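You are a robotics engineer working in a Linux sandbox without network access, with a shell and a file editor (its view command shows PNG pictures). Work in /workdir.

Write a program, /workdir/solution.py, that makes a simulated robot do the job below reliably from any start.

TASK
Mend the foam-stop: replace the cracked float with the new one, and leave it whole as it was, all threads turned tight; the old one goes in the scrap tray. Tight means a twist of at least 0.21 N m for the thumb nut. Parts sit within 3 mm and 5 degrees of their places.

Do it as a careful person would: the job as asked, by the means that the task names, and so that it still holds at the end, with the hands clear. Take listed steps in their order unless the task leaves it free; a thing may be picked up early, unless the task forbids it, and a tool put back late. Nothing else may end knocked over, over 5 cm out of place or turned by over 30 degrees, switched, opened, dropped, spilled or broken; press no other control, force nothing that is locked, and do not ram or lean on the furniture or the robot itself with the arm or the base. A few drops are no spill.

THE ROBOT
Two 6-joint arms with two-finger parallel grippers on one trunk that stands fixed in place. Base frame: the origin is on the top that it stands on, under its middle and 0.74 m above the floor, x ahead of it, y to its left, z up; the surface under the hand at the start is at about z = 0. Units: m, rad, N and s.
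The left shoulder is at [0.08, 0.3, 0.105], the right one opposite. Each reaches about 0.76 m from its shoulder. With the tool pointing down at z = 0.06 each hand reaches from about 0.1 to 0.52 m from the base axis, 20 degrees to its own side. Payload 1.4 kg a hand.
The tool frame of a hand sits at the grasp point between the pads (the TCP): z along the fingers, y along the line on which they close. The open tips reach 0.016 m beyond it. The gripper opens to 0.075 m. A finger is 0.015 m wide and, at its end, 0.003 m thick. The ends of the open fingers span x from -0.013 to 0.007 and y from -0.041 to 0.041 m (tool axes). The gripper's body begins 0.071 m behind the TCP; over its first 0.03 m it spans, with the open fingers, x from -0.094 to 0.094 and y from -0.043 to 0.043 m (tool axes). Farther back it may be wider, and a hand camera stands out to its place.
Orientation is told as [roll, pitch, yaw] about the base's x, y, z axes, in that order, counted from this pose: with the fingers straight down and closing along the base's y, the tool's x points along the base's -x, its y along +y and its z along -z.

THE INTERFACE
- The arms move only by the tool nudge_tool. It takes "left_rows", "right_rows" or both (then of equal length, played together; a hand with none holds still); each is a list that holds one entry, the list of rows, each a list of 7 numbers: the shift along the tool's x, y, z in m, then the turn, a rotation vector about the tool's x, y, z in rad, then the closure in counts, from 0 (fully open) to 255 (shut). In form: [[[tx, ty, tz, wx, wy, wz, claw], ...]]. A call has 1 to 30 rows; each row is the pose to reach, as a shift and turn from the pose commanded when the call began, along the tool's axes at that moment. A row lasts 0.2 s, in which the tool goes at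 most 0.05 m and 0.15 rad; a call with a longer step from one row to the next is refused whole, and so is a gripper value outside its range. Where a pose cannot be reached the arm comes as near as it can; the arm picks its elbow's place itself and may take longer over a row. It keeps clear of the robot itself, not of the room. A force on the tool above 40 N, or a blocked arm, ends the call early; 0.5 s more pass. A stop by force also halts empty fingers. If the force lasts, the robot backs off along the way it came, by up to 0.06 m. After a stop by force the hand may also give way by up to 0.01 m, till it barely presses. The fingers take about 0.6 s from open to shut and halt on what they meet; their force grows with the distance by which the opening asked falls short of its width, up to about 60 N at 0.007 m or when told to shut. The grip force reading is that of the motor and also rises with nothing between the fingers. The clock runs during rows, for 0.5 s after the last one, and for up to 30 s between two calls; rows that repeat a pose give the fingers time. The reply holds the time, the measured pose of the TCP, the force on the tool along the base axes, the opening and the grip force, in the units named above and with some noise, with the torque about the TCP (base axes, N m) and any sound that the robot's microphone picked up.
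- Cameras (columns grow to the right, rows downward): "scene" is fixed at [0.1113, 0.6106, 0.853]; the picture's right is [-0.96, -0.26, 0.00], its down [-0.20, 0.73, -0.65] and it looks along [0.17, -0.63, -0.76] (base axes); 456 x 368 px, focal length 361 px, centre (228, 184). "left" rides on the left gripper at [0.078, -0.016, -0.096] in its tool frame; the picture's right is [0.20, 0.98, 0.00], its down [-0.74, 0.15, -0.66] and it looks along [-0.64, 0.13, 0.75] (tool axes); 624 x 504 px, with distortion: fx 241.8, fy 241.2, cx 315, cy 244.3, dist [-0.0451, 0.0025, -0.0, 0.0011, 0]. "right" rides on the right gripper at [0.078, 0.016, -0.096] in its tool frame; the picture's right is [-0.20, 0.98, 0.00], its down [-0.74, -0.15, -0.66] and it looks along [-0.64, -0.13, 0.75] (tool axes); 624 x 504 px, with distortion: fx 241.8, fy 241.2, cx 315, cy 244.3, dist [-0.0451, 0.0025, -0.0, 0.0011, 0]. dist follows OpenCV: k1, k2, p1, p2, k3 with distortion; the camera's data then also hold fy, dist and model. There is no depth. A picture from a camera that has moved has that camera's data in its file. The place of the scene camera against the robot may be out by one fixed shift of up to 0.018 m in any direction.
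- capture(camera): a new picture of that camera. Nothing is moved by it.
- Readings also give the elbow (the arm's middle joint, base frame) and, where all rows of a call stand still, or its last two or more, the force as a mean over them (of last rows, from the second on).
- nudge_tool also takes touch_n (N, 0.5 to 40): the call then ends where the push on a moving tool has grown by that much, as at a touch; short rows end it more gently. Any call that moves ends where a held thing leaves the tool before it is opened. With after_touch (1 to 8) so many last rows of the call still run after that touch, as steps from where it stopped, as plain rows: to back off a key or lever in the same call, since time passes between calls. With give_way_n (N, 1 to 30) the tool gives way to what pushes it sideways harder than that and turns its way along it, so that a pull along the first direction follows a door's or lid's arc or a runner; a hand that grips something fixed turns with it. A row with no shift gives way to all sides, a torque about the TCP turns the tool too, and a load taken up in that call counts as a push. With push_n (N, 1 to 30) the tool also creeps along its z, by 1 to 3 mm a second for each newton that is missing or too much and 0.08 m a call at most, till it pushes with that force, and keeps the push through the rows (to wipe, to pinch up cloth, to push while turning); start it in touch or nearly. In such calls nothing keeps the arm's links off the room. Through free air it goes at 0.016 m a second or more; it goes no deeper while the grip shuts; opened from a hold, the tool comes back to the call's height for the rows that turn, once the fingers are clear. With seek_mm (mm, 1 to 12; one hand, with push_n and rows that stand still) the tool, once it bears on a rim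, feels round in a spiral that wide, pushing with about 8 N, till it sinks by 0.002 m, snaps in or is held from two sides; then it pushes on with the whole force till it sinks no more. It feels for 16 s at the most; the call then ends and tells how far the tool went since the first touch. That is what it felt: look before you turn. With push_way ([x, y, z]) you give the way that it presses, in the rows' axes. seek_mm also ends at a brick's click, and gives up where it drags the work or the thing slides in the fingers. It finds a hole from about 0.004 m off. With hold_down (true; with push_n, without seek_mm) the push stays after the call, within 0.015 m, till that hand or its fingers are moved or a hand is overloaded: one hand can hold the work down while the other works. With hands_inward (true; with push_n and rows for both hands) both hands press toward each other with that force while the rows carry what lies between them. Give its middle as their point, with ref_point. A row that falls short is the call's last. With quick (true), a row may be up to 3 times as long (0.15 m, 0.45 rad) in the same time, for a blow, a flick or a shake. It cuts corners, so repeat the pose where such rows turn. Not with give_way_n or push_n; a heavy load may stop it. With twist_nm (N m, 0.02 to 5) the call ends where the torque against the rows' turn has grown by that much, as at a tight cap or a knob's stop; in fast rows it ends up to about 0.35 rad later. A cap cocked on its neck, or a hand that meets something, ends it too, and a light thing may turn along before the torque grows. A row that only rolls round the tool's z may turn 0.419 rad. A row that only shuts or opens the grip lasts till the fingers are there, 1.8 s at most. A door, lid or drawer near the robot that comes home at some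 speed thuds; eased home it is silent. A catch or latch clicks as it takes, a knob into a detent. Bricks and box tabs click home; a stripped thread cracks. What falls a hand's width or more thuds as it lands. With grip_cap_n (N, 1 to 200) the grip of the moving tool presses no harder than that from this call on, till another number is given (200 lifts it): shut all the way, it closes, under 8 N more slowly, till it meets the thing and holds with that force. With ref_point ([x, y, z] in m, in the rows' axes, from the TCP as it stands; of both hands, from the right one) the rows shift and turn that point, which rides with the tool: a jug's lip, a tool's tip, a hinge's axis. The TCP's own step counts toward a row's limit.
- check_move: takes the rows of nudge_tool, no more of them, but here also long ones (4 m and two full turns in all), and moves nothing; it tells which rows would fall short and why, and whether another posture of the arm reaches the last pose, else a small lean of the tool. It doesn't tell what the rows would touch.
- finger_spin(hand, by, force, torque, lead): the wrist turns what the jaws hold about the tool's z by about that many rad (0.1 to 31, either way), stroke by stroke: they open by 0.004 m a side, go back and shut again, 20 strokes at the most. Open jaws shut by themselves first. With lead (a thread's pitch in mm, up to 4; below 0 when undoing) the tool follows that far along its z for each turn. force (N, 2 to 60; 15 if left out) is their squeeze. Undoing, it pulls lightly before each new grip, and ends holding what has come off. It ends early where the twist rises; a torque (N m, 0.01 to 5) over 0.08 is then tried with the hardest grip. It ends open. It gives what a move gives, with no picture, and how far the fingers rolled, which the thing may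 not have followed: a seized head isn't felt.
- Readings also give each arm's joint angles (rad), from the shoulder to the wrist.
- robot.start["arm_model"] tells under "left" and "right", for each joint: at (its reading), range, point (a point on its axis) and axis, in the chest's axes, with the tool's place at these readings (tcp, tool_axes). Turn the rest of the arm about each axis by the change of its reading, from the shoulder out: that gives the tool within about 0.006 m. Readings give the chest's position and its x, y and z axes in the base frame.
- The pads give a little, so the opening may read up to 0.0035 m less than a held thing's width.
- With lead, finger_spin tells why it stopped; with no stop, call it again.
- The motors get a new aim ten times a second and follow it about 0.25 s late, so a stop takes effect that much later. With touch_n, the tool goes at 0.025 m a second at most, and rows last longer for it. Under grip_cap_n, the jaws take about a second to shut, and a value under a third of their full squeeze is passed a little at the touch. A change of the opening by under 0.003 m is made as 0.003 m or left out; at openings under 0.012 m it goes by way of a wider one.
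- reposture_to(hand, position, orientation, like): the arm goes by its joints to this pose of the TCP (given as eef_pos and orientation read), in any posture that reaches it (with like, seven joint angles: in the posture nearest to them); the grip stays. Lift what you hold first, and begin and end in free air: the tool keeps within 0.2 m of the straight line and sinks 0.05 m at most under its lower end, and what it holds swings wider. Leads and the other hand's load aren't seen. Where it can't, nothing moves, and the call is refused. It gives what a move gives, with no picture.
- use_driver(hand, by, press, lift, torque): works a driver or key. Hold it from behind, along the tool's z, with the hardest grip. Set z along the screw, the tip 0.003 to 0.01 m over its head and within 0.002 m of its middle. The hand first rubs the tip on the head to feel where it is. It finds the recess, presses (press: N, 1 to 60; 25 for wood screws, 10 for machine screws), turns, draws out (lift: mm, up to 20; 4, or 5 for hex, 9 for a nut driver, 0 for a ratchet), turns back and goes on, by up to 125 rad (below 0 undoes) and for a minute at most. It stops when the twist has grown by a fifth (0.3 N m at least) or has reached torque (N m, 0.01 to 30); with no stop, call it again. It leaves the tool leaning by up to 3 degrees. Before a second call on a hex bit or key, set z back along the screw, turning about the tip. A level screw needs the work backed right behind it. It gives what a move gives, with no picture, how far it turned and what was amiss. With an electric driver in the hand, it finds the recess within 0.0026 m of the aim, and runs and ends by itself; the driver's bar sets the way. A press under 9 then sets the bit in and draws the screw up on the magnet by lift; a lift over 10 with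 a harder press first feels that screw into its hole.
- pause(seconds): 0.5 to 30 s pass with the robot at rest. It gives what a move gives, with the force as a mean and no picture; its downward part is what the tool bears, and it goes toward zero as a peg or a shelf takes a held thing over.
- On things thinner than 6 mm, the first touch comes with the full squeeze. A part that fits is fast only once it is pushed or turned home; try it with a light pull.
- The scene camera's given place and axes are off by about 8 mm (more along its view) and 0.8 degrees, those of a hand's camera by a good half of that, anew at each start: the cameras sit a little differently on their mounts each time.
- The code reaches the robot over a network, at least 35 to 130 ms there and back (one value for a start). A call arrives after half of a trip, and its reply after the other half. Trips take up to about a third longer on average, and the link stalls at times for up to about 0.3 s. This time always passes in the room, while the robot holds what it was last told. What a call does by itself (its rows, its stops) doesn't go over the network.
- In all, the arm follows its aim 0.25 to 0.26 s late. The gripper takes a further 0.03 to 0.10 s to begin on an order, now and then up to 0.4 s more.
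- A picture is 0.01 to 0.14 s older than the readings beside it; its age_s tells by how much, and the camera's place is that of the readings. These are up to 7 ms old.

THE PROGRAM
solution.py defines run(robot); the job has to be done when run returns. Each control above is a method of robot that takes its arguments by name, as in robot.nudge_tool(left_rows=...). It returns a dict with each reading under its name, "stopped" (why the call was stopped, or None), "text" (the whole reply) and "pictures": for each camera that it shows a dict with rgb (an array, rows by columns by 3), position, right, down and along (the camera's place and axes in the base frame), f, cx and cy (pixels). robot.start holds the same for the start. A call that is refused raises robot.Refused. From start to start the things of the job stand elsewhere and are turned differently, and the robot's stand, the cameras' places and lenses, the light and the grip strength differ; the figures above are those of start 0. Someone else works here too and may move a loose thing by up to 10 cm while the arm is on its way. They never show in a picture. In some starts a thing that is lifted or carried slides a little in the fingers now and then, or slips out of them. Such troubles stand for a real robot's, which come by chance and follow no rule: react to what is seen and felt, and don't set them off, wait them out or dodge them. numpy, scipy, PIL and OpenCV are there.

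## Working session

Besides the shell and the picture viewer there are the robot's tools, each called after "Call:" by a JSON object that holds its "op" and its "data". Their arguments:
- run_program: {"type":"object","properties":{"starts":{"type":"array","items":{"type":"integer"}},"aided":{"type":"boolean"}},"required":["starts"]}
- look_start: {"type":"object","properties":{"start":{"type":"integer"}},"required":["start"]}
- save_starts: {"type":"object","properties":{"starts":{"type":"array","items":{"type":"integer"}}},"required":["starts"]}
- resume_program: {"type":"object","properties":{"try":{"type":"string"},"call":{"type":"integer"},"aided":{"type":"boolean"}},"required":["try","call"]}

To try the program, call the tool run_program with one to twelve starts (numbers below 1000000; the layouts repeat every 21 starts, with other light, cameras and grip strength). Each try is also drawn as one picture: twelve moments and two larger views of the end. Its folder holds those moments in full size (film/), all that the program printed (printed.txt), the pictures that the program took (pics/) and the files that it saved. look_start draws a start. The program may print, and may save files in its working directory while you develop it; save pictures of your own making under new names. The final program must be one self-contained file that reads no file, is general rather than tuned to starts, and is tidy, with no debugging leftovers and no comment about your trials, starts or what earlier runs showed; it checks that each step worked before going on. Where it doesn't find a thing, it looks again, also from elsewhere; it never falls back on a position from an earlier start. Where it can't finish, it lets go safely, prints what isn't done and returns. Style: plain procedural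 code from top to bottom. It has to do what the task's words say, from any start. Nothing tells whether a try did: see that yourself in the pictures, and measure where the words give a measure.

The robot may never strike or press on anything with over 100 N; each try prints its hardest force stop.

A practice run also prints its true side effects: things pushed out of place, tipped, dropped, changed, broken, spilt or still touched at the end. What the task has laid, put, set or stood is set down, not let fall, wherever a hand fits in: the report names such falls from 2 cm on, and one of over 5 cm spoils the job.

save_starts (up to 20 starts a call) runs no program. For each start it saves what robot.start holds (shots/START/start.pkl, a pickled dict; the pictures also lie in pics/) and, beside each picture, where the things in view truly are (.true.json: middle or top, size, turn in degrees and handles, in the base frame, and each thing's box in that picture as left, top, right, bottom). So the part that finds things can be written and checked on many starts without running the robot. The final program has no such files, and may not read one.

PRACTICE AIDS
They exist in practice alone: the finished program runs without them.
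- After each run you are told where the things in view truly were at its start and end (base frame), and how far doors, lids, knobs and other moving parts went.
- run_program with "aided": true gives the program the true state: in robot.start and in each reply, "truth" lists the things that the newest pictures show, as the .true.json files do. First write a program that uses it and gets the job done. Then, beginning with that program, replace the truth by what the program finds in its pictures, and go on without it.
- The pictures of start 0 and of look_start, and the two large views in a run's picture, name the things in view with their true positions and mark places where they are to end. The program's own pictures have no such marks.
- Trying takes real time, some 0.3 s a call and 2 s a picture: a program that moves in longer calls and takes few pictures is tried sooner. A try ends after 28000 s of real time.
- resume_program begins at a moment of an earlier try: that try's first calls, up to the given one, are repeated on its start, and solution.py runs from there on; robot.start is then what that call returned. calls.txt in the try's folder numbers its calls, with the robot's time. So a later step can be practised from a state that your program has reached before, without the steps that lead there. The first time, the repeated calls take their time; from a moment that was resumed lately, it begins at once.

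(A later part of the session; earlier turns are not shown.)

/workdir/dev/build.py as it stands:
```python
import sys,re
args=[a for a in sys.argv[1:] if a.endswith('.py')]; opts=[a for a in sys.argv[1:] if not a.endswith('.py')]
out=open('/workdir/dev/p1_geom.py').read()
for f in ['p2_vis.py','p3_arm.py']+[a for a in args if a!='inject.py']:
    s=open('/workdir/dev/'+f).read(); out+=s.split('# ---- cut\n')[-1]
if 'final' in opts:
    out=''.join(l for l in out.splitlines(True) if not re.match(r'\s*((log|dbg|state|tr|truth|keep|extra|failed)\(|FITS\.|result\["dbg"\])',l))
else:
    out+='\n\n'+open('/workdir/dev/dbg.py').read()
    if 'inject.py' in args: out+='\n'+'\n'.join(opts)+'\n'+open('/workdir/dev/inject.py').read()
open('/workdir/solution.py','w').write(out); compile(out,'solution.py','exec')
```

Call:
{"op": "run_program", "data": {"starts": [162,163,164,165,166,167,168,169,170,171,172,173], "aided": true}}

```text
start 162: the program ran to its end; ended at 474 s after 302 calls; force stops 0; side effects: none; picture: runs/062_start162/film.png
truly, at the start (base frame, m): new float middle [0.331, -0.439, 0.02], turned 148.0 degrees; clear chamber middle [0.295, -0.152, 0.087], turned -90.0 degrees; chamber cover middle [0.295, -0.152, 0.136], turned -90.0 degrees; thumb nut middle [0.295, -0.152, 0.158], turned -90.0 degrees; cracked float middle [0.295, -0.152, 0.07], turned -90.0 degrees; scrap tray top [0.461, 0.326, 0.004], turned -86.0 degrees; scrap tray middle [0.461, 0.326, 0.015], turned -86.0 degrees; leaflet middle [0.544, -0.193, 0.133], turned -77.0 degrees; cup of pale blue paint middle [0.155, 0.128, 0.045], turned -78.0 degrees
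truly, at the end (base frame, m): new float middle [0.296, -0.152, 0.07], turned -156.0 degrees; clear chamber middle [0.295, -0.152, 0.087], turned -83.0 degrees; chamber cover middle [0.295, -0.152, 0.136], turned 53.0 degrees; thumb nut middle [0.295, -0.152, 0.158], turned -83.0 degrees; cracked float middle [0.464, 0.329, 0.024], turned -24.0 degrees; scrap tray top [0.461, 0.326, 0.004], turned -86.0 degrees; scrap tray middle [0.461, 0.326, 0.015], turned -86.0 degrees; cup of pale blue paint middle [0.155, 0.128, 0.045], turned -78.0 degrees; leaflet middle [0.544, -0.193, 0.133], turned -77.0 degrees
The thumb nut took 6.1 turns and a twist of 0.41 N m.
The new float is in, the thumb nut is tight and the old float is in the scrap tray.

start 163: the program ran to its end; ended at 492 s after 299 calls; force stops 0; side effects: none; picture: runs/062_start163/film.png
truly, at the start (base frame, m): new float middle [0.189, -0.253, 0.02], turned -115.0 degrees; clear chamber middle [0.245, -0.152, 0.087], turned -90.0 degrees; chamber cover middle [0.245, -0.152, 0.136], turned -90.0 degrees; thumb nut middle [0.245, -0.152, 0.158], turned -90.0 degrees; cracked float middle [0.245, -0.152, 0.07], turned -90.0 degrees; scrap tray top [0.423, 0.302, 0.004], turned -96.0 degrees; scrap tray middle [0.423, 0.302, 0.015], turned -96.0 degrees; leaflet middle [0.426, -0.248, 0.133], turned -93.0 degrees; cup of pale blue paint middle [0.105, 0.128, 0.045], turned -78.0 degrees
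truly, at the end (base frame, m): new float middle [0.245, -0.152, 0.07], turned -67.0 degrees; clear chamber middle [0.245, -0.151, 0.087], turned -87.0 degrees; chamber cover middle [0.245, -0.152, 0.136], turned 38.0 degrees; thumb nut middle [0.245, -0.152, 0.158], turned -80.0 degrees; cracked float middle [0.429, 0.304, 0.024], turned -22.0 degrees; scrap tray top [0.423, 0.302, 0.004], turned -96.0 degrees; scrap tray middle [0.423, 0.302, 0.015], turned -96.0 degrees; leaflet middle [0.426, -0.248, 0.133], turned -93.0 degrees; cup of pale blue paint middle [0.105, 0.128, 0.045], turned -78.0 degrees
The thumb nut took 6.1 turns and a twist of 0.42 N m.
The new float is in, the thumb nut is tight and the old float is in the scrap tray.

start 164: the program ran to its end; ended at 497 s after 298 calls; force stops 0; side effects: none; picture: runs/062_start164/film.png
truly, at the start (base frame, m): new float middle [0.15, -0.16, 0.02], turned 55.0 degrees; clear chamber middle [0.245, -0.152, 0.087], turned -90.0 degrees; chamber cover middle [0.245, -0.152, 0.136], turned -90.0 degrees; thumb nut middle [0.245, -0.152, 0.158], turned -90.0 degrees; cracked float middle [0.245, -0.152, 0.07], turned -90.0 degrees; scrap tray top [0.394, 0.315, 0.004], turned -52.0 degrees; scrap tray middle [0.394, 0.315, 0.015], turned -52.0 degrees; leaflet middle [0.448, -0.109, 0.133], turned -89.0 degrees; cup of pale blue paint middle [0.105, 0.128, 0.045], turned -78.0 degrees
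truly, at the end (base frame, m): new float middle [0.245, -0.151, 0.07], turned 57.0 degrees; clear chamber middle [0.245, -0.152, 0.087], turned -80.0 degrees; chamber cover middle [0.245, -0.152, 0.136], turned -56.0 degrees; thumb nut middle [0.245, -0.152, 0.158], turned -74.0 degrees; cracked float middle [0.39, 0.319, 0.024], turned -14.0 degrees; scrap tray top [0.394, 0.315, 0.004], turned -52.0 degrees; scrap tray middle [0.394, 0.315, 0.015], turned -52.0 degrees; cup of pale blue paint middle [0.105, 0.128, 0.045], turned -78.0 degrees; leaflet middle [0.448, -0.109, 0.133], turned -89.0 degrees
The thumb nut took 6.1 turns and a twist of 0.39 N m.
The new float is in, the thumb nut is tight and the old float is in the scrap tray.

start 165: the program ran to its end; ended at 513 s after 308 calls; force stops 0; side effects: none; picture: runs/062_start165/film.png
truly, at the start (base frame, m): new float middle [0.283, -0.309, 0.02], turned 85.0 degrees; clear chamber middle [0.245, -0.152, 0.087], turned -90.0 degrees; chamber cover middle [0.245, -0.152, 0.136], turned -90.0 degrees; thumb nut middle [0.245, -0.152, 0.158], turned -90.0 degrees; cracked float middle [0.245, -0.152, 0.07], turned -90.0 degrees; scrap tray top [0.326, 0.231, 0.004], turned -70.0 degrees; scrap tray middle [0.326, 0.231, 0.015], turned -70.0 degrees; leaflet middle [0.542, -0.001, 0.133], turned -92.0 degrees; cup of pale blue paint middle [0.105, 0.128, 0.045], turned -78.0 degrees
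truly, at the end (base frame, m): chamber cover middle [0.245, -0.152, 0.136], turned 105.0 degrees; thumb nut middle [0.245, -0.152, 0.158], turned -75.0 degrees; cracked float middle [0.33, 0.231, 0.024], turned -36.0 degrees; scrap tray top [0.326, 0.231, 0.004], turned -70.0 degrees; scrap tray middle [0.326, 0.231, 0.015], turned -70.0 degrees; cup of pale blue paint middle [0.105, 0.128, 0.045], turned -78.0 degrees; leaflet middle [0.542, -0.001, 0.133], turned -92.0 degrees
The thumb nut took 6.4 turns and a twist of 0.37 N m.
The new float is in, the thumb nut is tight and the old float is in the scrap tray.

start 166: the program ran to its end; ended at 473 s after 306 calls; force stops 0; side effects: none; picture: runs/062_start166/film.png
truly, at the start (base frame, m): new float middle [0.379, -0.423, 0.02], turned 113.0 degrees; clear chamber middle [0.295, -0.152, 0.087], turned -90.0 degrees; chamber cover middle [0.295, -0.152, 0.136], turned -90.0 degrees; thumb nut middle [0.295, -0.152, 0.158], turned -90.0 degrees; cracked float middle [0.295, -0.152, 0.07], turned -90.0 degrees; scrap tray top [0.489, 0.312, 0.004], turned -51.0 degrees; scrap tray middle [0.489, 0.312, 0.015], turned -51.0 degrees; cup of pale blue paint middle [0.155, 0.128, 0.045], turned -78.0 degrees; leaflet middle [0.539, -0.023, 0.133], turned -79.0 degrees
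truly, at the end (base frame, m): new float middle [0.296, -0.152, 0.07], turned 168.0 degrees; clear chamber middle [0.295, -0.151, 0.087], turned -90.0 degrees; chamber cover middle [0.295, -0.152, 0.136], turned -91.0 degrees; thumb nut middle [0.295, -0.152, 0.158], turned -74.0 degrees; cracked float middle [0.488, 0.312, 0.024], turned -25.0 degrees; scrap tray top [0.489, 0.312, 0.004], turned -51.0 degrees; scrap tray middle [0.489, 0.312, 0.015], turned -51.0 degrees; cup of pale blue paint middle [0.155, 0.128, 0.045], turned -78.0 degrees; leaflet middle [0.539, -0.023, 0.133], turned -79.0 degrees
The thumb nut took 6.1 turns and a twist of 0.42 N m.
The new float is in, the thumb nut is tight and the old float is in the scrap tray.

start 167: the program ran to its end; ended at 600 s after 357 calls; force stops 0; side effects: none; picture: runs/062_start167/film.png
truly, at the start (base frame, m): new float middle [0.354, -0.321, 0.02], turned -164.0 degrees; clear chamber middle [0.295, -0.152, 0.087], turned -90.0 degrees; chamber cover middle [0.295, -0.152, 0.136], turned -90.0 degrees; thumb nut middle [0.295, -0.152, 0.158], turned -90.0 degrees; cracked float middle [0.295, -0.152, 0.07], turned -90.0 degrees; scrap tray top [0.459, 0.33, 0.004], turned -79.0 degrees; scrap tray middle [0.459, 0.33, 0.015], turned -79.0 degrees; leaflet middle [0.54, -0.049, 0.133], turned -90.0 degrees; cup of pale blue paint middle [0.155, 0.128, 0.045], turned -78.0 degrees
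truly, at the end (base frame, m): new float middle [0.295, -0.153, 0.07], turned -129.0 degrees; clear chamber middle [0.295, -0.153, 0.087], turned -91.0 degrees; chamber cover middle [0.295, -0.152, 0.136], turned -78.0 degrees; thumb nut middle [0.295, -0.152, 0.158], turned -70.0 degrees; cracked float middle [0.469, 0.333, 0.02], turned -84.0 degrees; scrap tray top [0.46, 0.33, 0.004], turned -79.0 degrees; scrap tray middle [0.46, 0.33, 0.015], turned -79.0 degrees; cup of pale blue paint middle [0.155, 0.128, 0.045], turned -78.0 degrees; leaflet middle [0.54, -0.049, 0.133], turned -90.0 degrees
The old float has left the fingers.
The new float has left the fingers.
The thumb nut took 6.0 turns and a twist of 0.39 N m.
The new float is in, the thumb nut is tight and the old float is in the scrap tray.

start 168: the program ran to its end; ended at 474 s after 293 calls; force stops 0; side effects: none; picture: runs/062_start168/film.png
truly, at the start (base frame, m): new float middle [0.405, -0.279, 0.02], turned 111.0 degrees; clear chamber middle [0.295, -0.152, 0.087], turned -90.0 degrees; chamber cover middle [0.295, -0.152, 0.136], turned -90.0 degrees; thumb nut middle [0.295, -0.152, 0.158], turned -90.0 degrees; cracked float middle [0.295, -0.152, 0.07], turned -90.0 degrees; scrap tray top [0.457, 0.327, 0.004], turned -115.0 degrees; scrap tray middle [0.457, 0.327, 0.015], turned -115.0 degrees; cup of pale blue paint middle [0.155, 0.128, 0.045], turned -78.0 degrees; leaflet middle [0.575, -0.016, 0.133], turned -103.0 degrees
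truly, at the end (base frame, m): new float middle [0.295, -0.152, 0.07], turned -130.0 degrees; clear chamber middle [0.295, -0.152, 0.087], turned -90.0 degrees; chamber cover middle [0.296, -0.152, 0.136], turned -91.0 degrees; thumb nut middle [0.295, -0.152, 0.158], turned -69.0 degrees; cracked float middle [0.459, 0.329, 0.024], turned -23.0 degrees; scrap tray top [0.457, 0.327, 0.004], turned -115.0 degrees; scrap tray middle [0.457, 0.327, 0.015], turned -115.0 degrees; cup of pale blue paint middle [0.155, 0.128, 0.045], turned -78.0 degrees; leaflet middle [0.575, -0.016, 0.133], turned -103.0 degrees
The thumb nut took 6.1 turns and a twist of 0.52 N m.
The new float is in, the thumb nut is tight and the old float is in the scrap tray.

start 169: the program ran to its end; ended at 493 s after 305 calls; force stops 0; side effects: none; picture: runs/062_start169/film.png
truly, at the start (base frame, m): new float middle [0.24, -0.324, 0.02], turned 42.0 degrees; clear chamber middle [0.295, -0.102, 0.087], turned -90.0 degrees; chamber cover middle [0.295, -0.102, 0.136], turned -90.0 degrees; thumb nut middle [0.295, -0.102, 0.158], turned -90.0 degrees; cracked float middle [0.295, -0.102, 0.07], turned -90.0 degrees; scrap tray top [0.379, 0.266, 0.004], turned -105.0 degrees; scrap tray middle [0.379, 0.266, 0.015], turned -105.0 degrees; leaflet middle [0.533, -0.103, 0.133], turned -88.0 degrees; cup of pale blue paint middle [0.155, 0.178, 0.045], turned -78.0 degrees
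truly, at the end (base frame, m): new float middle [0.295, -0.103, 0.07], turned 120.0 degrees; clear chamber middle [0.295, -0.102, 0.087], turned -90.0 degrees; chamber cover middle [0.295, -0.102, 0.136], turned -91.0 degrees; thumb nut middle [0.295, -0.102, 0.158], turned -72.0 degrees; cracked float middle [0.382, 0.267, 0.024], turned -36.0 degrees; scrap tray top [0.379, 0.266, 0.004], turned -105.0 degrees; scrap tray middle [0.379, 0.266, 0.015], turned -105.0 degrees; cup of pale blue paint middle [0.155, 0.178, 0.045], turned -78.0 degrees; leaflet middle [0.533, -0.103, 0.133], turned -88.0 degrees
The thumb nut took 6.1 turns and a twist of 0.38 N m.
The new float is in, the thumb nut is tight and the old float is in the scrap tray.

start 170: the program ran to its end; ended at 489 s after 308 calls; force stops 0; side effects: none; picture: runs/062_start170/film.png
truly, at the start (base frame, m): new float middle [0.363, -0.302, 0.02], turned 174.0 degrees; clear chamber middle [0.295, -0.152, 0.087], turned -90.0 degrees; chamber cover middle [0.295, -0.152, 0.136], turned -90.0 degrees; thumb nut middle [0.295, -0.152, 0.158], turned -90.0 degrees; cracked float middle [0.295, -0.152, 0.07], turned -90.0 degrees; scrap tray top [0.365, 0.315, 0.004], turned -61.0 degrees; scrap tray middle [0.365, 0.315, 0.015], turned -61.0 degrees; leaflet middle [0.534, -0.163, 0.133], turned -83.0 degrees; cup of pale blue paint middle [0.155, 0.128, 0.045], turned -78.0 degrees
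truly, at the end (base frame, m): new float middle [0.295, -0.152, 0.07], turned -154.0 degrees; clear chamber middle [0.296, -0.152, 0.087], turned -92.0 degrees; chamber cover middle [0.295, -0.152, 0.136], turned -98.0 degrees; thumb nut middle [0.295, -0.152, 0.158], turned -88.0 degrees; cracked float middle [0.367, 0.316, 0.024], turned -25.0 degrees; scrap tray top [0.365, 0.315, 0.004], turned -61.0 degrees; scrap tray middle [0.365, 0.315, 0.015], turned -61.0 degrees; cup of pale blue paint middle [0.155, 0.128, 0.045], turned -78.0 degrees; leaflet middle [0.534, -0.163, 0.133], turned -83.0 degrees
The cover has left the fingers.
The thumb nut took 6.0 turns and a twist of 0.36 N m.
The new float is in, the thumb nut is tight and the old float is in the scrap tray.

start 171: the program ran to its end; ended at 505 s after 318 calls; force stops 0; side effects: none; picture: runs/062_start171/film.png
truly, at the start (base frame, m): new float middle [0.208, -0.21, 0.02], turned 101.0 degrees; clear chamber middle [0.295, -0.152, 0.087], turned -90.0 degrees; chamber cover middle [0.295, -0.152, 0.136], turned -90.0 degrees; thumb nut middle [0.295, -0.152, 0.158], turned -90.0 degrees; cracked float middle [0.295, -0.152, 0.07], turned -90.0 degrees; scrap tray top [0.437, 0.336, 0.004], turned -76.0 degrees; scrap tray middle [0.437, 0.336, 0.015], turned -76.0 degrees; leaflet middle [0.546, -0.156, 0.133], turned -78.0 degrees; cup of pale blue paint middle [0.155, 0.128, 0.045], turned -78.0 degrees
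truly, at the end (base frame, m): new float middle [0.296, -0.151, 0.07], turned 132.0 degrees; clear chamber middle [0.296, -0.152, 0.087], turned -91.0 degrees; chamber cover middle [0.295, -0.152, 0.136], turned -90.0 degrees; thumb nut middle [0.295, -0.152, 0.158], turned -87.0 degrees; cracked float middle [0.434, 0.333, 0.024], turned -22.0 degrees; scrap tray top [0.437, 0.336, 0.004], turned -76.0 degrees; scrap tray middle [0.437, 0.336, 0.015], turned -76.0 degrees; leaflet middle [0.546, -0.156, 0.133], turned -78.0 degrees
The thumb nut took 6.1 turns and a twist of 0.47 N m.
The new float is in, the thumb nut is tight and the old float is in the scrap tray.

start 172: the program ran to its end; ended at 485 s after 299 calls; force stops 0; side effects: none; picture: runs/062_start172/film.png
truly, at the start (base frame, m): new float middle [0.3, -0.364, 0.02], turned 73.0 degrees; clear chamber middle [0.295, -0.152, 0.087], turned -90.0 degrees; chamber cover middle [0.295, -0.152, 0.136], turned -90.0 degrees; thumb nut middle [0.295, -0.152, 0.158], turned -90.0 degrees; cracked float middle [0.295, -0.152, 0.07], turned -90.0 degrees; scrap tray top [0.354, 0.353, 0.004], turned -92.0 degrees; scrap tray middle [0.354, 0.353, 0.015], turned -92.0 degrees; leaflet middle [0.489, -0.011, 0.133], turned -84.0 degrees; cup of pale blue paint middle [0.155, 0.128, 0.045], turned -78.0 degrees
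truly, at the end (base frame, m): new float middle [0.295, -0.152, 0.07], turned 121.0 degrees; clear chamber middle [0.295, -0.152, 0.087], turned -91.0 degrees; chamber cover middle [0.295, -0.152, 0.136], turned -90.0 degrees; thumb nut middle [0.295, -0.152, 0.158], turned -80.0 degrees; cracked float middle [0.355, 0.356, 0.024], turned -17.0 degrees; scrap tray top [0.354, 0.353, 0.004], turned -92.0 degrees; scrap tray middle [0.354, 0.353, 0.015], turned -92.0 degrees; cup of pale blue paint middle [0.155, 0.128, 0.045], turned -78.0 degrees; leaflet middle [0.489, -0.011, 0.133], turned -84.0 degrees
The thumb nut took 6.0 turns and a twist of 0.38 N m.
The new float is in, the thumb nut is tight and the old float is in the scrap tray.

start 173: the program ran to its end; ended at 486 s after 302 calls; force stops 0; side effects: none; picture: runs/062_start173/film.png
truly, at the start (base frame, m): new float middle [0.282, -0.24, 0.02], turned 80.0 degrees; clear chamber middle [0.295, -0.102, 0.087], turned -90.0 degrees; chamber cover middle [0.295, -0.102, 0.136], turned -90.0 degrees; thumb nut middle [0.295, -0.102, 0.158], turned -90.0 degrees; cracked float middle [0.295, -0.102, 0.07], turned -90.0 degrees; scrap tray top [0.431, 0.332, 0.004], turned -93.0 degrees; scrap tray middle [0.431, 0.332, 0.015], turned -93.0 degrees; leaflet middle [0.573, -0.162, 0.133], turned -82.0 degrees; cup of pale blue paint middle [0.155, 0.178, 0.045], turned -78.0 degrees
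truly, at the end (base frame, m): new float middle [0.296, -0.103, 0.07], turned 106.0 degrees; clear chamber middle [0.296, -0.102, 0.087], turned -90.0 degrees; chamber cover middle [0.295, -0.102, 0.136], turned -90.0 degrees; thumb nut middle [0.295, -0.102, 0.158], turned -74.0 degrees; cracked float middle [0.432, 0.333, 0.024], turned -25.0 degrees; scrap tray top [0.431, 0.332, 0.004], turned -93.0 degrees; scrap tray middle [0.431, 0.332, 0.015], turned -93.0 degrees; cup of pale blue paint middle [0.155, 0.178, 0.045], turned -78.0 degrees; leaflet middle [0.573, -0.162, 0.133], turned -82.0 degrees
The thumb nut took 6.1 turns and a twist of 0.39 N m.
The new float is in, the thumb nut is tight and the old float is in the scrap tray.
```

```bash
cd /workdir/dev; ls; ls old; wc -l p*.py
```

```text
build.py
c1.py
c2.py
c3.py
crop.py
dbg.py
ds.py
ds2.py
ds3.py
ds4.py
ds5.py
ds6.py
e1.py
e10.py
e2.py
e3.py
e4.py
e5.py
e6.py
e7.py
e8.py
e9.py
ed.py
fitm.py
g1.py
g2.py
g3.py
g4.py
g5.py
g6.py
g7.py
h1.py
h2.py
h3.py
inject.py
inject2.py
k1.py
k2.py
k3.py
k4.py
kin.py
lint.py
m1.py
m2.py
m3.py
mont.py
nutviews.pkl
odd.py
off.pkl
old
p1_geom.py
p2_vis.py
p3_arm.py
p4_parts.py
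p5_job.py
r1.py
r2.py
r3.py
r4.py
s1.py
sfm.py
show.sh
slips.py
t1.py
t10.py
t11.py
t12.py
t13.py
t14.py
t15.py
t16.py
t17.py
t18.py
t19.py
t2.py
t20.py
t21.py
t22.py
t23.py
t24.py
t25.py
t26.py
t27.py
t28.py
t29.py
t3.py
t4.py
t5.py
t6.py
t7.py
t8.py
t9.py
vm.py
w1.py
w10.py
w11.py
w12.py
w2.py
w3.py
w4.py
w5.py
w6.py
w7.py
w8.py
w9.py
p1_geom.py
p2_vis.py
p3_arm.py
p4_parts.py
p5_job.py
sol_021.py
v021
v024
v033
v040
v052
v054
v057
v061
  117 p1_geom.py
  228 p2_vis.py
  304 p3_arm.py
  378 p4_parts.py
  903 p5_job.py
 1930 total
```

```bash
cd /workdir/dev; python3 build.py p4_parts.py p5_job.py final; python3 lint.py; wc /workdir/solution.py; sed -n 1,420p /workdir/solution.py
```

```text
 1877 11758 83995 /workdir/solution.py
"""Mends the foam-stop: takes off the thumb nut, the cover and the chamber, sets the cracked float into the scrap
tray, puts the new float on, fits the chamber and the cover again and turns the thumb nut tight.

Known shapes are fitted to the hand cameras' pictures; that finds the things and calibrates the arms.
Poses are 4 x 4 matrices in the base frame. A heading is an angle about the upright, from straight ahead.
"""
from contextlib import suppress
from itertools import permutations, product
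from types import SimpleNamespace

import cv2
import numpy as np

JOINTS = [0, 1, 3, 4, 5, 6]
DOWN = np.diag([-1.0, 1.0, -1.0])
UP = np.array([0.0, 0.0, 1.0])
DEG = np.pi / 180


# Geometry

def rot(w):
    return cv2.Rodrigues(np.asarray(w, float).reshape(3, 1))[0]


def rotvec(R):
    v = np.array([R[2, 1] - R[1, 2], R[0, 2] - R[2, 0], R[1, 0] - R[0, 1]]) / 2
    s, c = np.linalg.norm(v), (np.trace(R) - 1) / 2
    if s < 1e-6:
        return v if c > 0 else cv2.Rodrigues(np.ascontiguousarray(R))[0].ravel()
    return v / s * np.arctan2(s, c)


def frame(p=(0, 0, 0), R=None):
    T = np.eye(4)
    T[:3, 3] = p
    if R is not None:
        T[:3, :3] = R
    return T


def inv(T):
    return frame(-T[:3, :3].T @ T[:3, 3], T[:3, :3].T)


def step(d):
    return frame(d[:3], rot(d[3:]))


def gap(A, B):
    """Shift and turn from pose A to pose B, along A's axes."""
    D = inv(A) @ B
    return np.r_[D[:3, 3], rotvec(D[:3, :3])]


def place(T, X):
    return np.asarray(X) @ T[:3, :3].T + T[:3, 3]


def unit(v):
    return v / np.linalg.norm(v)


def aim(p, heading, tilt, roll=0.0):
    """Tool pose at p with the fingers leaning from straight down by tilt toward heading."""
    return frame(p, rot([0, 0, heading]) @ rot([0, -tilt, 0]) @ DOWN @ rot([0, 0, roll]))


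def chain(model, chest, q):
    """Tool pose, joint points and joint axes for six joint angles."""
    T, points, axes = frame(chest), [], []
    for j, angle in zip(JOINTS, q):
        a, p = unit(np.array(model["axis"][j])), np.array(model["point"][j])
        points.append(place(T, p))
        axes.append(T[:3, :3] @ a)
        R = rot(a * (angle - model["at"][j]))
        T = T @ frame(p - R @ p, R)
    u, _, vt = np.linalg.svd(np.array(model["tool_axes"]).T)
    return T @ frame(model["tcp"], u @ vt), np.array(points), np.array(axes)


def read_pose(reply, hand):
    roll, pitch, yaw = reply[hand + "_orientation"]
    return frame(reply[hand + "_eef_pos"], rot([0, 0, yaw]) @ rot([0, pitch, 0]) @ rot([roll, 0, 0]) @ DOWN)


def camera_pose(pic):
    u, _, vt = np.linalg.svd(np.array([pic["right"], pic["down"], pic["along"]]).T)
    return frame(pic["position"], u @ vt)


def to_pixels(pic, P):
    """Pixels of points given in the camera's frame."""
    z = np.maximum(P[..., 2], 1e-3)
    x, y = P[..., 0] / z, P[..., 1] / z
    k1, k2, p1, p2, k3 = pic.get("dist", np.zeros(5))
    r2 = np.minimum(x * x + y * y, 4.0)
    k = 1 + r2 * (k1 + r2 * (k2 + r2 * k3))
    u = x * k + 2 * p1 * x * y + p2 * (r2 + 2 * x * x)
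    v = y * k + p1 * (r2 + 2 * y * y) + 2 * p2 * x * y
    return np.stack([pic["f"] * u + pic["cx"], pic.get("fy", pic["f"]) * v + pic["cy"]], -1)


def to_rays(pic, uv):
    K = np.array([[pic["f"], 0, pic["cx"]], [0, pic.get("fy", pic["f"]), pic["cy"]], [0, 0, 1.0]])
    xy = cv2.undistortPoints(np.array(uv, float).reshape(-1, 1, 2), K, np.array(pic.get("dist", np.zeros(5)), float))
    return np.c_[xy[:, 0], np.ones(len(xy))]


def lathe(*profile, n=48):
    """Corner points of a solid of revolution; the profile is (radius, height) in mm."""
    a = np.arange(n) * 2 * np.pi / n
    return np.concatenate([np.c_[r * np.cos(a), r * np.sin(a), np.full(n, z)] for r, z in profile]) / 1000


def box(x, y, z):
    return np.array([[a, b, c] for a in x for b in y for c in z]) / 1000


# Fitting outlines to pictures

def make_view(pic):
    """A picture with its colour maps; each map is high on one kind of surface."""
    rgb = pic["rgb"].astype(np.float32)
    soft = cv2.GaussianBlur(rgb, (0, 0), 0.8)
    r, g, b = soft[..., 0], soft[..., 1], soft[..., 2]
    cool = (b - r) / (b + r + 12)
    red = (r - g) / (r + g + 12)
    light = np.log(soft.max(2) + 12)
    warm = np.log((r + 8) / (g + 8))
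    yellow = np.log((g + 8) / (b + 8)) - 2 * warm
    wood = (warm > 0.15) & (warm < 0.5) & (np.abs(yellow) < 0.4) & (r > 65)
    lit = r > 65
    if wood.any():
        warm, yellow = warm - np.median(warm[wood]), yellow - np.median(yellow[wood])
        lit |= r > 0.42 * np.median(r[wood])
    maps = {
        "blue": np.clip((cool - 0.02) / 0.3, 0, 1),
        "steel": np.clip((cool + 0.5) / 0.4, 0, 1) * np.clip((0.3 - cool) / 0.1, 0, 1),
        "red": np.clip((red - 0.22) / 0.16, 0, 1),
        "ochre": np.clip(yellow / 0.55, 0, 1) * (warm > -0.05) * (warm < 0.3) * (r > 40),
        "dark": np.clip(5.0 - light, 0, 1.5),
        "wood": ((warm > -0.11) & lit).astype(np.float32),
        "brown": (r - b) / (r + 200),
        "tan": np.log((r + 8) / (b + 8)),
        "bore": -1.5 * light,
        "light": light,
        "white": 2.5 * np.log(cv2.GaussianBlur(rgb[..., 2], (0, 0), 1.0) + 20),
        "grey": 2.5 * cv2.GaussianBlur(np.log(b + 8) - 1.7 * np.log(r + 8), (0, 0), 0.7),
    }
    return {"pic": pic, "rgb": cv2.GaussianBlur(rgb, (0, 0), 0.6), "maps": maps}


def sample(image, uv):
    uv = uv.astype(np.float32)
    return cv2.remap(image, uv[..., 0], uv[..., 1], cv2.INTER_LINEAR, borderMode=cv2.BORDER_REPLICATE)


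def outline(pic, T, X, spacing=2.5):
    """Points of a convex solid along its outline in the picture, their pixels and outward normals."""
    P = place(T, X)
    if P[:, 2].min() < 0.01:
        return np.zeros((0, 3)), np.zeros((0, 2)), np.zeros((0, 2))
    xy = P[:, :2] / P[:, 2:] * pic["f"]
    a = cv2.convexHull(xy.astype(np.float32), returnPoints=False).ravel()
    b = np.roll(a, -1)
    length = np.linalg.norm(xy[b] - xy[a], axis=1) + 1e-9
    ends = np.cumsum(length)
    s = np.arange(0.5, ends[-1], max(spacing, ends[-1] / 400))
    k = np.searchsorted(ends, s)
    share = 1 - (ends[k] - s) / length[k]
    za, zb = P[a[k], 2], P[b[k], 2]
    share = share * za / (share * za + (1 - share) * zb)
    along = X[b[k]] - X[a[k]]
    points = X[a[k]] + along * share[:, None]
    uv = to_pixels(pic, place(T, points))
    t = to_pixels(pic, place(T, points + along * 0.01)) - uv
    normals = np.c_[t[:, 1], -t[:, 0]] / (np.linalg.norm(t, axis=1)[:, None] + 1e-12)
    return points, uv, normals


def near_half(pic, T, X):
    """Points on the near side of a ring, their pixels and normals."""
    eye = inv(T)[:2, 3] - X[:, :2]
    near = (X[:, :2] * eye).sum(1) > 0.25 * np.linalg.norm(X[:, :2], axis=1) * np.linalg.norm(eye, axis=1)
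    uv = to_pixels(pic, place(T, X))
    t = np.roll(uv, -1, 0) - np.roll(uv, 1, 0)
    normals = np.c_[t[:, 1], -t[:, 0]] / (np.linalg.norm(t, axis=1)[:, None] + 1e-12)
    return X[near], uv[near], normals[near]


def paint(pic, T, X, mask, grow=0):
    """Marks the pixels that a convex solid covers."""
    P = place(T, X)
    P[:, 2] = np.maximum(P[:, 2], 0.011)
    uv = outline(pic, np.eye(4), P, 4)[1]
    if len(uv) > 2:
        poly = np.round(np.clip(uv, -3000, 3000) * 8).astype(np.int32)
        cv2.fillPoly(mask, [poly], 1, shift=3)
        if grow:
            cv2.polylines(mask, [poly], True, 1, 2 * grow + 1, shift=3)
    return mask


def facing_eye(T, X):
    """How squarely the end face that bears this circle is turned to the camera, from -1 to 1."""
    return unit(inv(T)[:3, 3] - X.mean(0))[2] * np.sign(X[0, 2] - 0.001)


def visible_edges(view, T, shapes):
    """Outline points of the shapes; each solid is hidden by the view's cover, by the later ones and by those of its
    own colour. A bore is a circle on an end face, and white is a painted ring."""
    pic, cover, found = view["pic"], view["hidden"].copy(), []
    for k, (X, colour) in reversed(list(enumerate(shapes))):
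        solid = colour not in ("white", "bore")
        if colour and (solid or colour == "white" or facing_eye(T, X) > 0.1):
            points, uv, normals = (near_half if colour == "white" else outline)(pic, T, X)
            hidden = cover
            for Y in [Y for Y, other in shapes[:k] if solid and other == colour]:
                hidden = paint(pic, T, Y, hidden.copy(), 1)
            ok = in_sight({"hidden": hidden}, uv)
            if ok.any():
                found.append((colour, points[ok], uv[ok], normals[ok]))
        if solid:
            paint(pic, T, X, cover, 2)
    return found


def contrast(view, colour, uv, n):
    """How much the picture looks like that edge, or like a white line, at these pixels."""
    m = view["maps"][colour]
    inner, outer = sample(m, uv - 3 * n), sample(m, uv + 3 * n)
    if colour == "white":
        return np.clip(sample(m, uv) - np.maximum(inner, outer), -0.1, 0.6)
    return np.clip(inner - outer, -1, 1)


def best_shift(view, T, shapes, reach):
    """The shift in pixels at which the outlines lie best on edges of their colours, and its score."""
    grid = np.arange(-reach, reach + 1, 2.0)
    shifts = np.stack(np.meshgrid(grid, grid), -1).reshape(-1, 1, 2)
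    score = np.zeros(len(shifts))
    for colour, _, uv, n in visible_edges(view, T, shapes):
        score += contrast(view, colour, shifts + uv, n).mean(1) * np.sqrt(len(uv))
    return shifts[np.argmax(score), 0], score.max()


def find_edges(view, colour, uv, normals, reach):
    """For each point, the distance along its normal to the edge of that colour, and how clear it is."""
    s = np.arange(-reach - 3, reach + 3.01, 0.5)
    line = uv[:, None] + s[None, :, None] * normals[:, None]
    rgb, m = sample(view["rgb"], line), sample(view["maps"][colour], line)
    if colour == "white":
        before, here, after = m[:, 5:-7], m[:, 6:-6], m[:, 7:-5]
        strength = np.clip(here - np.maximum(m[:, :-12], m[:, 12:]), 0, 1)
    else:
        change = np.linalg.norm(rgb[:, 2:] - rgb[:, :-2], axis=2)
        before, here, after = change[:, 4:-6], change[:, 5:-5], change[:, 6:-4]
        strength = np.clip(m[:, 2:-10] - m[:, 10:-2], 0, 1) * here / (here + (2 if colour == "bore" else 6))
    s = s[6:-6]
    score = ((here >= before) & (here > after)) * strength * np.exp(-0.7 * (s / reach) ** 2)
    i, k = np.arange(len(uv)), np.argmax(score, 1)
    a, b, c = before[i, k], here[i, k], after[i, k]
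    return s[k] + 0.25 * np.clip((a - c) / (a - 2 * b + c - 1e-6), -1, 1), np.clip(score[i, k] / 0.3 - 0.2, 0, 1)


def fit_pose(view, shapes, guess, spread, seek=0, start=None):
    """Fits the outlines of shapes to the picture. Poses are in the camera's frame, spread is the doubt about the
    guess along its own axes (six deviations or a covariance) and seek how many pixels it may be off."""
    pic = view["pic"]
    spread = np.asarray(spread, float)
    prior = np.diag(spread ** -2.0) if spread.ndim == 1 else np.linalg.inv(spread)
    T = guess.copy() if start is None else start.copy()
    shift = best_shift(view, T, shapes, seek)[0] if seek else None
    result = {"T": T, "info": np.zeros((6, 6)), "pull": np.zeros(6), "share": 0.0, "count": 0, "lines": []}
    for reach in ([0] if seek else []) + [7, 5, 4, 3, 2.5, 2.5]:
        edges = visible_edges(view, T, shapes)
        if sum(len(e[1]) for e in edges) < 12:
            return result
        X, uv, n = (np.concatenate([e[k] for e in edges]) for k in (1, 2, 3))
        if reach:
            offset, clear = np.concatenate([find_edges(view, e[0], e[2], e[3], reach) for e in edges], 1)
        else:
            offset, clear = n @ shift, np.full(len(n), 0.2)
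        J = np.stack([((to_pixels(pic, place(T @ step(d), X)) - uv) * n).sum(1) for d in np.eye(6) * 1e-5], 1) / 1e-5
        d, home = np.zeros(6), gap(T, guess)
        for _ in range(5):
            miss = offset - J @ d
            w = clear / (1 + (miss / (0.15 * reach ** 1.5 if reach else 20)) ** 2) ** 1.5
            info = J.T @ (J * w[:, None])
            d = np.linalg.solve(info + prior, J.T @ (w * offset) + prior @ home)
        T = T @ step(d)
    miss = offset - J @ d
    good = (np.abs(miss) < 1.0) & (clear > 0.2)
    lines = np.split(good, np.cumsum([len(e[1]) for e in edges])[:-1])[::-1]
    result.update(T=T, info=info, pull=J.T @ (w * miss), share=good.mean(), count=int(good.sum()), lines=lines)
    return result


def blobs(view, colour, least, level=0.55):
    """Outlines and areas of the patches of one colour, the largest first."""
    mask = ((view["maps"][colour] > level) & (view["hidden"] == 0)).astype(np.uint8)
    mask = cv2.morphologyEx(mask, cv2.MORPH_OPEN, np.ones((3, 3), np.uint8))
    hulls = [cv2.convexHull(c) for c in cv2.findContours(mask, cv2.RETR_EXTERNAL, cv2.CHAIN_APPROX_SIMPLE)[0]]
    found = [(h[:, 0].astype(float), cv2.contourArea(h)) for h in hulls]
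    return sorted((b for b in found if b[1] >= least), key=lambda b: -b[1])


def thin_lines(image, width):
    """How much brighter than the surroundings the lines of a map are that are thinner than so many pixels."""
    return cv2.morphologyEx(image, cv2.MORPH_TOPHAT, np.ones((width, width), np.uint8))


def middle(hull):
    m = cv2.moments(hull.astype(np.float32))
    return np.array([m["m10"], m["m01"]]) / m["m00"]


def at_height(view, uv, z):
    """Where the rays through these pixels reach height z; rays that never do end far away."""
    eye, rays = view["camera"][:3, 3], to_rays(view["pic"], uv) @ view["camera"][:3, :3].T
    return eye + rays * ((eye[2] - z) / np.maximum(-rays[:, 2], 1e-3))[:, None]


def pixels_of(view, P):
    return to_pixels(view["pic"], place(inv(view["camera"]), P))


def seen_area(view, T, X):
    uv = outline(view["pic"], inv(view["camera"]) @ T, X, 4)[1]
    return cv2.contourArea(uv.astype(np.float32)) if len(uv) > 2 else 0.0


def in_picture(view, uv):
    h, w = view["hidden"].shape
    return (uv[..., 0] > 4) & (uv[..., 0] < w - 5) & (uv[..., 1] > 4) & (uv[..., 1] < h - 5)


def in_sight(view, uv):
    h, w = view["hidden"].shape
    u, v = np.clip(uv[..., 0] + 0.5, 0, w - 1).astype(int), np.clip(uv[..., 1] + 0.5, 0, h - 1).astype(int)
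    return in_picture(view, uv) & (view["hidden"][v, u] == 0)


# Calibrating and moving the arms

# Shapes of the foam-stop, with the origin on its axis at the table top.
PLATE = box([-50, 50], [-70, 70], [3.2, 3.3])
BARBS = box([-6, 6], [-62, 62], [16, 30])
BODY = lathe((31, 3.3), (31, 40.5), (29, 42))
TUBE = lathe((26.5, 42), (26.5, 132))
LID = lathe((28, 132), (28, 146), (25.8, 148))
KNOB = lathe((16, 156), (16, 168))
WHOLE = [(PLATE, "steel"), (BARBS, None), (BODY, "blue"), (TUBE, None), (LID, "blue"), (KNOB, None)]

# What is unknown of an arm: joint zeros, camera shift and turn, sag of three joints, place of its foot.
ARM_DOUBT = np.r_[np.array([0.55, 0.55, 0.65, 2, 2, 2]) * DEG, [0.0035] * 3, [0.4 * DEG] * 3,
                  np.array([0.06, 0.1, 0.2]) * DEG, [0.0025] * 3]
USUAL_SAG = np.array([0.05, 0.08, 0.15]) * DEG
PLAY = np.array([0.13, 0.04, 0.04, 0.04, 0.04, 0.04]) * DEG
SLOT = {"right": slice(3, 21), "left": slice(21, 39)}


class GiveUp(Exception):
    pass


def new_job(robot):
    """All that the program knows. fix holds the errors of the foam-stop's place and of both arms."""
    doubt = np.r_[0.03, 0.03, 0.1, ARM_DOUBT, ARM_DOUBT]
    job = SimpleNamespace(robot=robot, reply=robot.start, model=robot.start["arm_model"],
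                          chest=np.array(robot.start["chest position"]), lever={}, claw={"left": 0, "right": 0},
                          fix=0 * doubt, doubt=doubt, cov=np.diag(doubt ** 2), sightings=[], pictures=[],
                          unit=np.eye(4), held={"left": None, "right": None}, parts=new_parts(), busy="right",
                          tray=None, gripped=0.0, fell=None, unseen=None, undone=0.0, failed=[],
                          votes=np.zeros(CELLS.shape[:2]), walls=np.zeros((0, 4)))
    for hand in SLOT:
        T, points, axes = chain(job.model[hand], job.chest, joints(job, hand))
        job.lever[hand] = np.cross(axes, T[:3, 3] - points).T
    return job


def joints(job, hand):
    return np.array(job.reply[hand + "_joint angles"])[JOINTS]


def posture(job, hand, q):
    """Joint points, joint axes, the rough load on each joint and the joints' levers in the first posture."""
    T, points, axes = chain(job.model[hand], job.chest, q)
    weights = [(1, (points[1] + points[2]) / 2, 14), (2, (points[2] + points[3]) / 2, 10), (3, points[4], 4),
               (4, points[5], 3), (5, 0.7 * points[5] + 0.3 * T[:3, 3], 7)]
    load = [sum(np.cross(c - points[j], -w * UP) @ axes[j] for k, c, w in weights if k >= j) for j in (1, 2, 3)]
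    return points, axes, np.array(load), job.lever[hand]


def bend(stance, turns):
    T = np.eye(4)
    for p, a, turn in zip(stance[0], stance[1], turns):
        R = rot(a * turn)
        T = T @ frame(p - R @ p, R)
    return T


def correction(stance, fix):
    """Takes a pose as read to the true one."""
    turns = fix[:6].copy()
    turns[1:4] += (USUAL_SAG + fix[12:15]) * stance[2]
    return frame(fix[15:18] - stance[3] @ fix[:6]) @ bend(stance, turns)


def tool(job, hand):
    return correction(posture(job, hand, joints(job, hand)), job.fix[SLOT[hand]]) @ read_pose(job.reply, hand)


def mount(shot, fix):
    return frame(fix[6:9]) @ shot["mount"] @ frame(R=rot(fix[9:12]))


def unit_pose(job, fix=None):
    fix = job.fix if fix is None else fix
```

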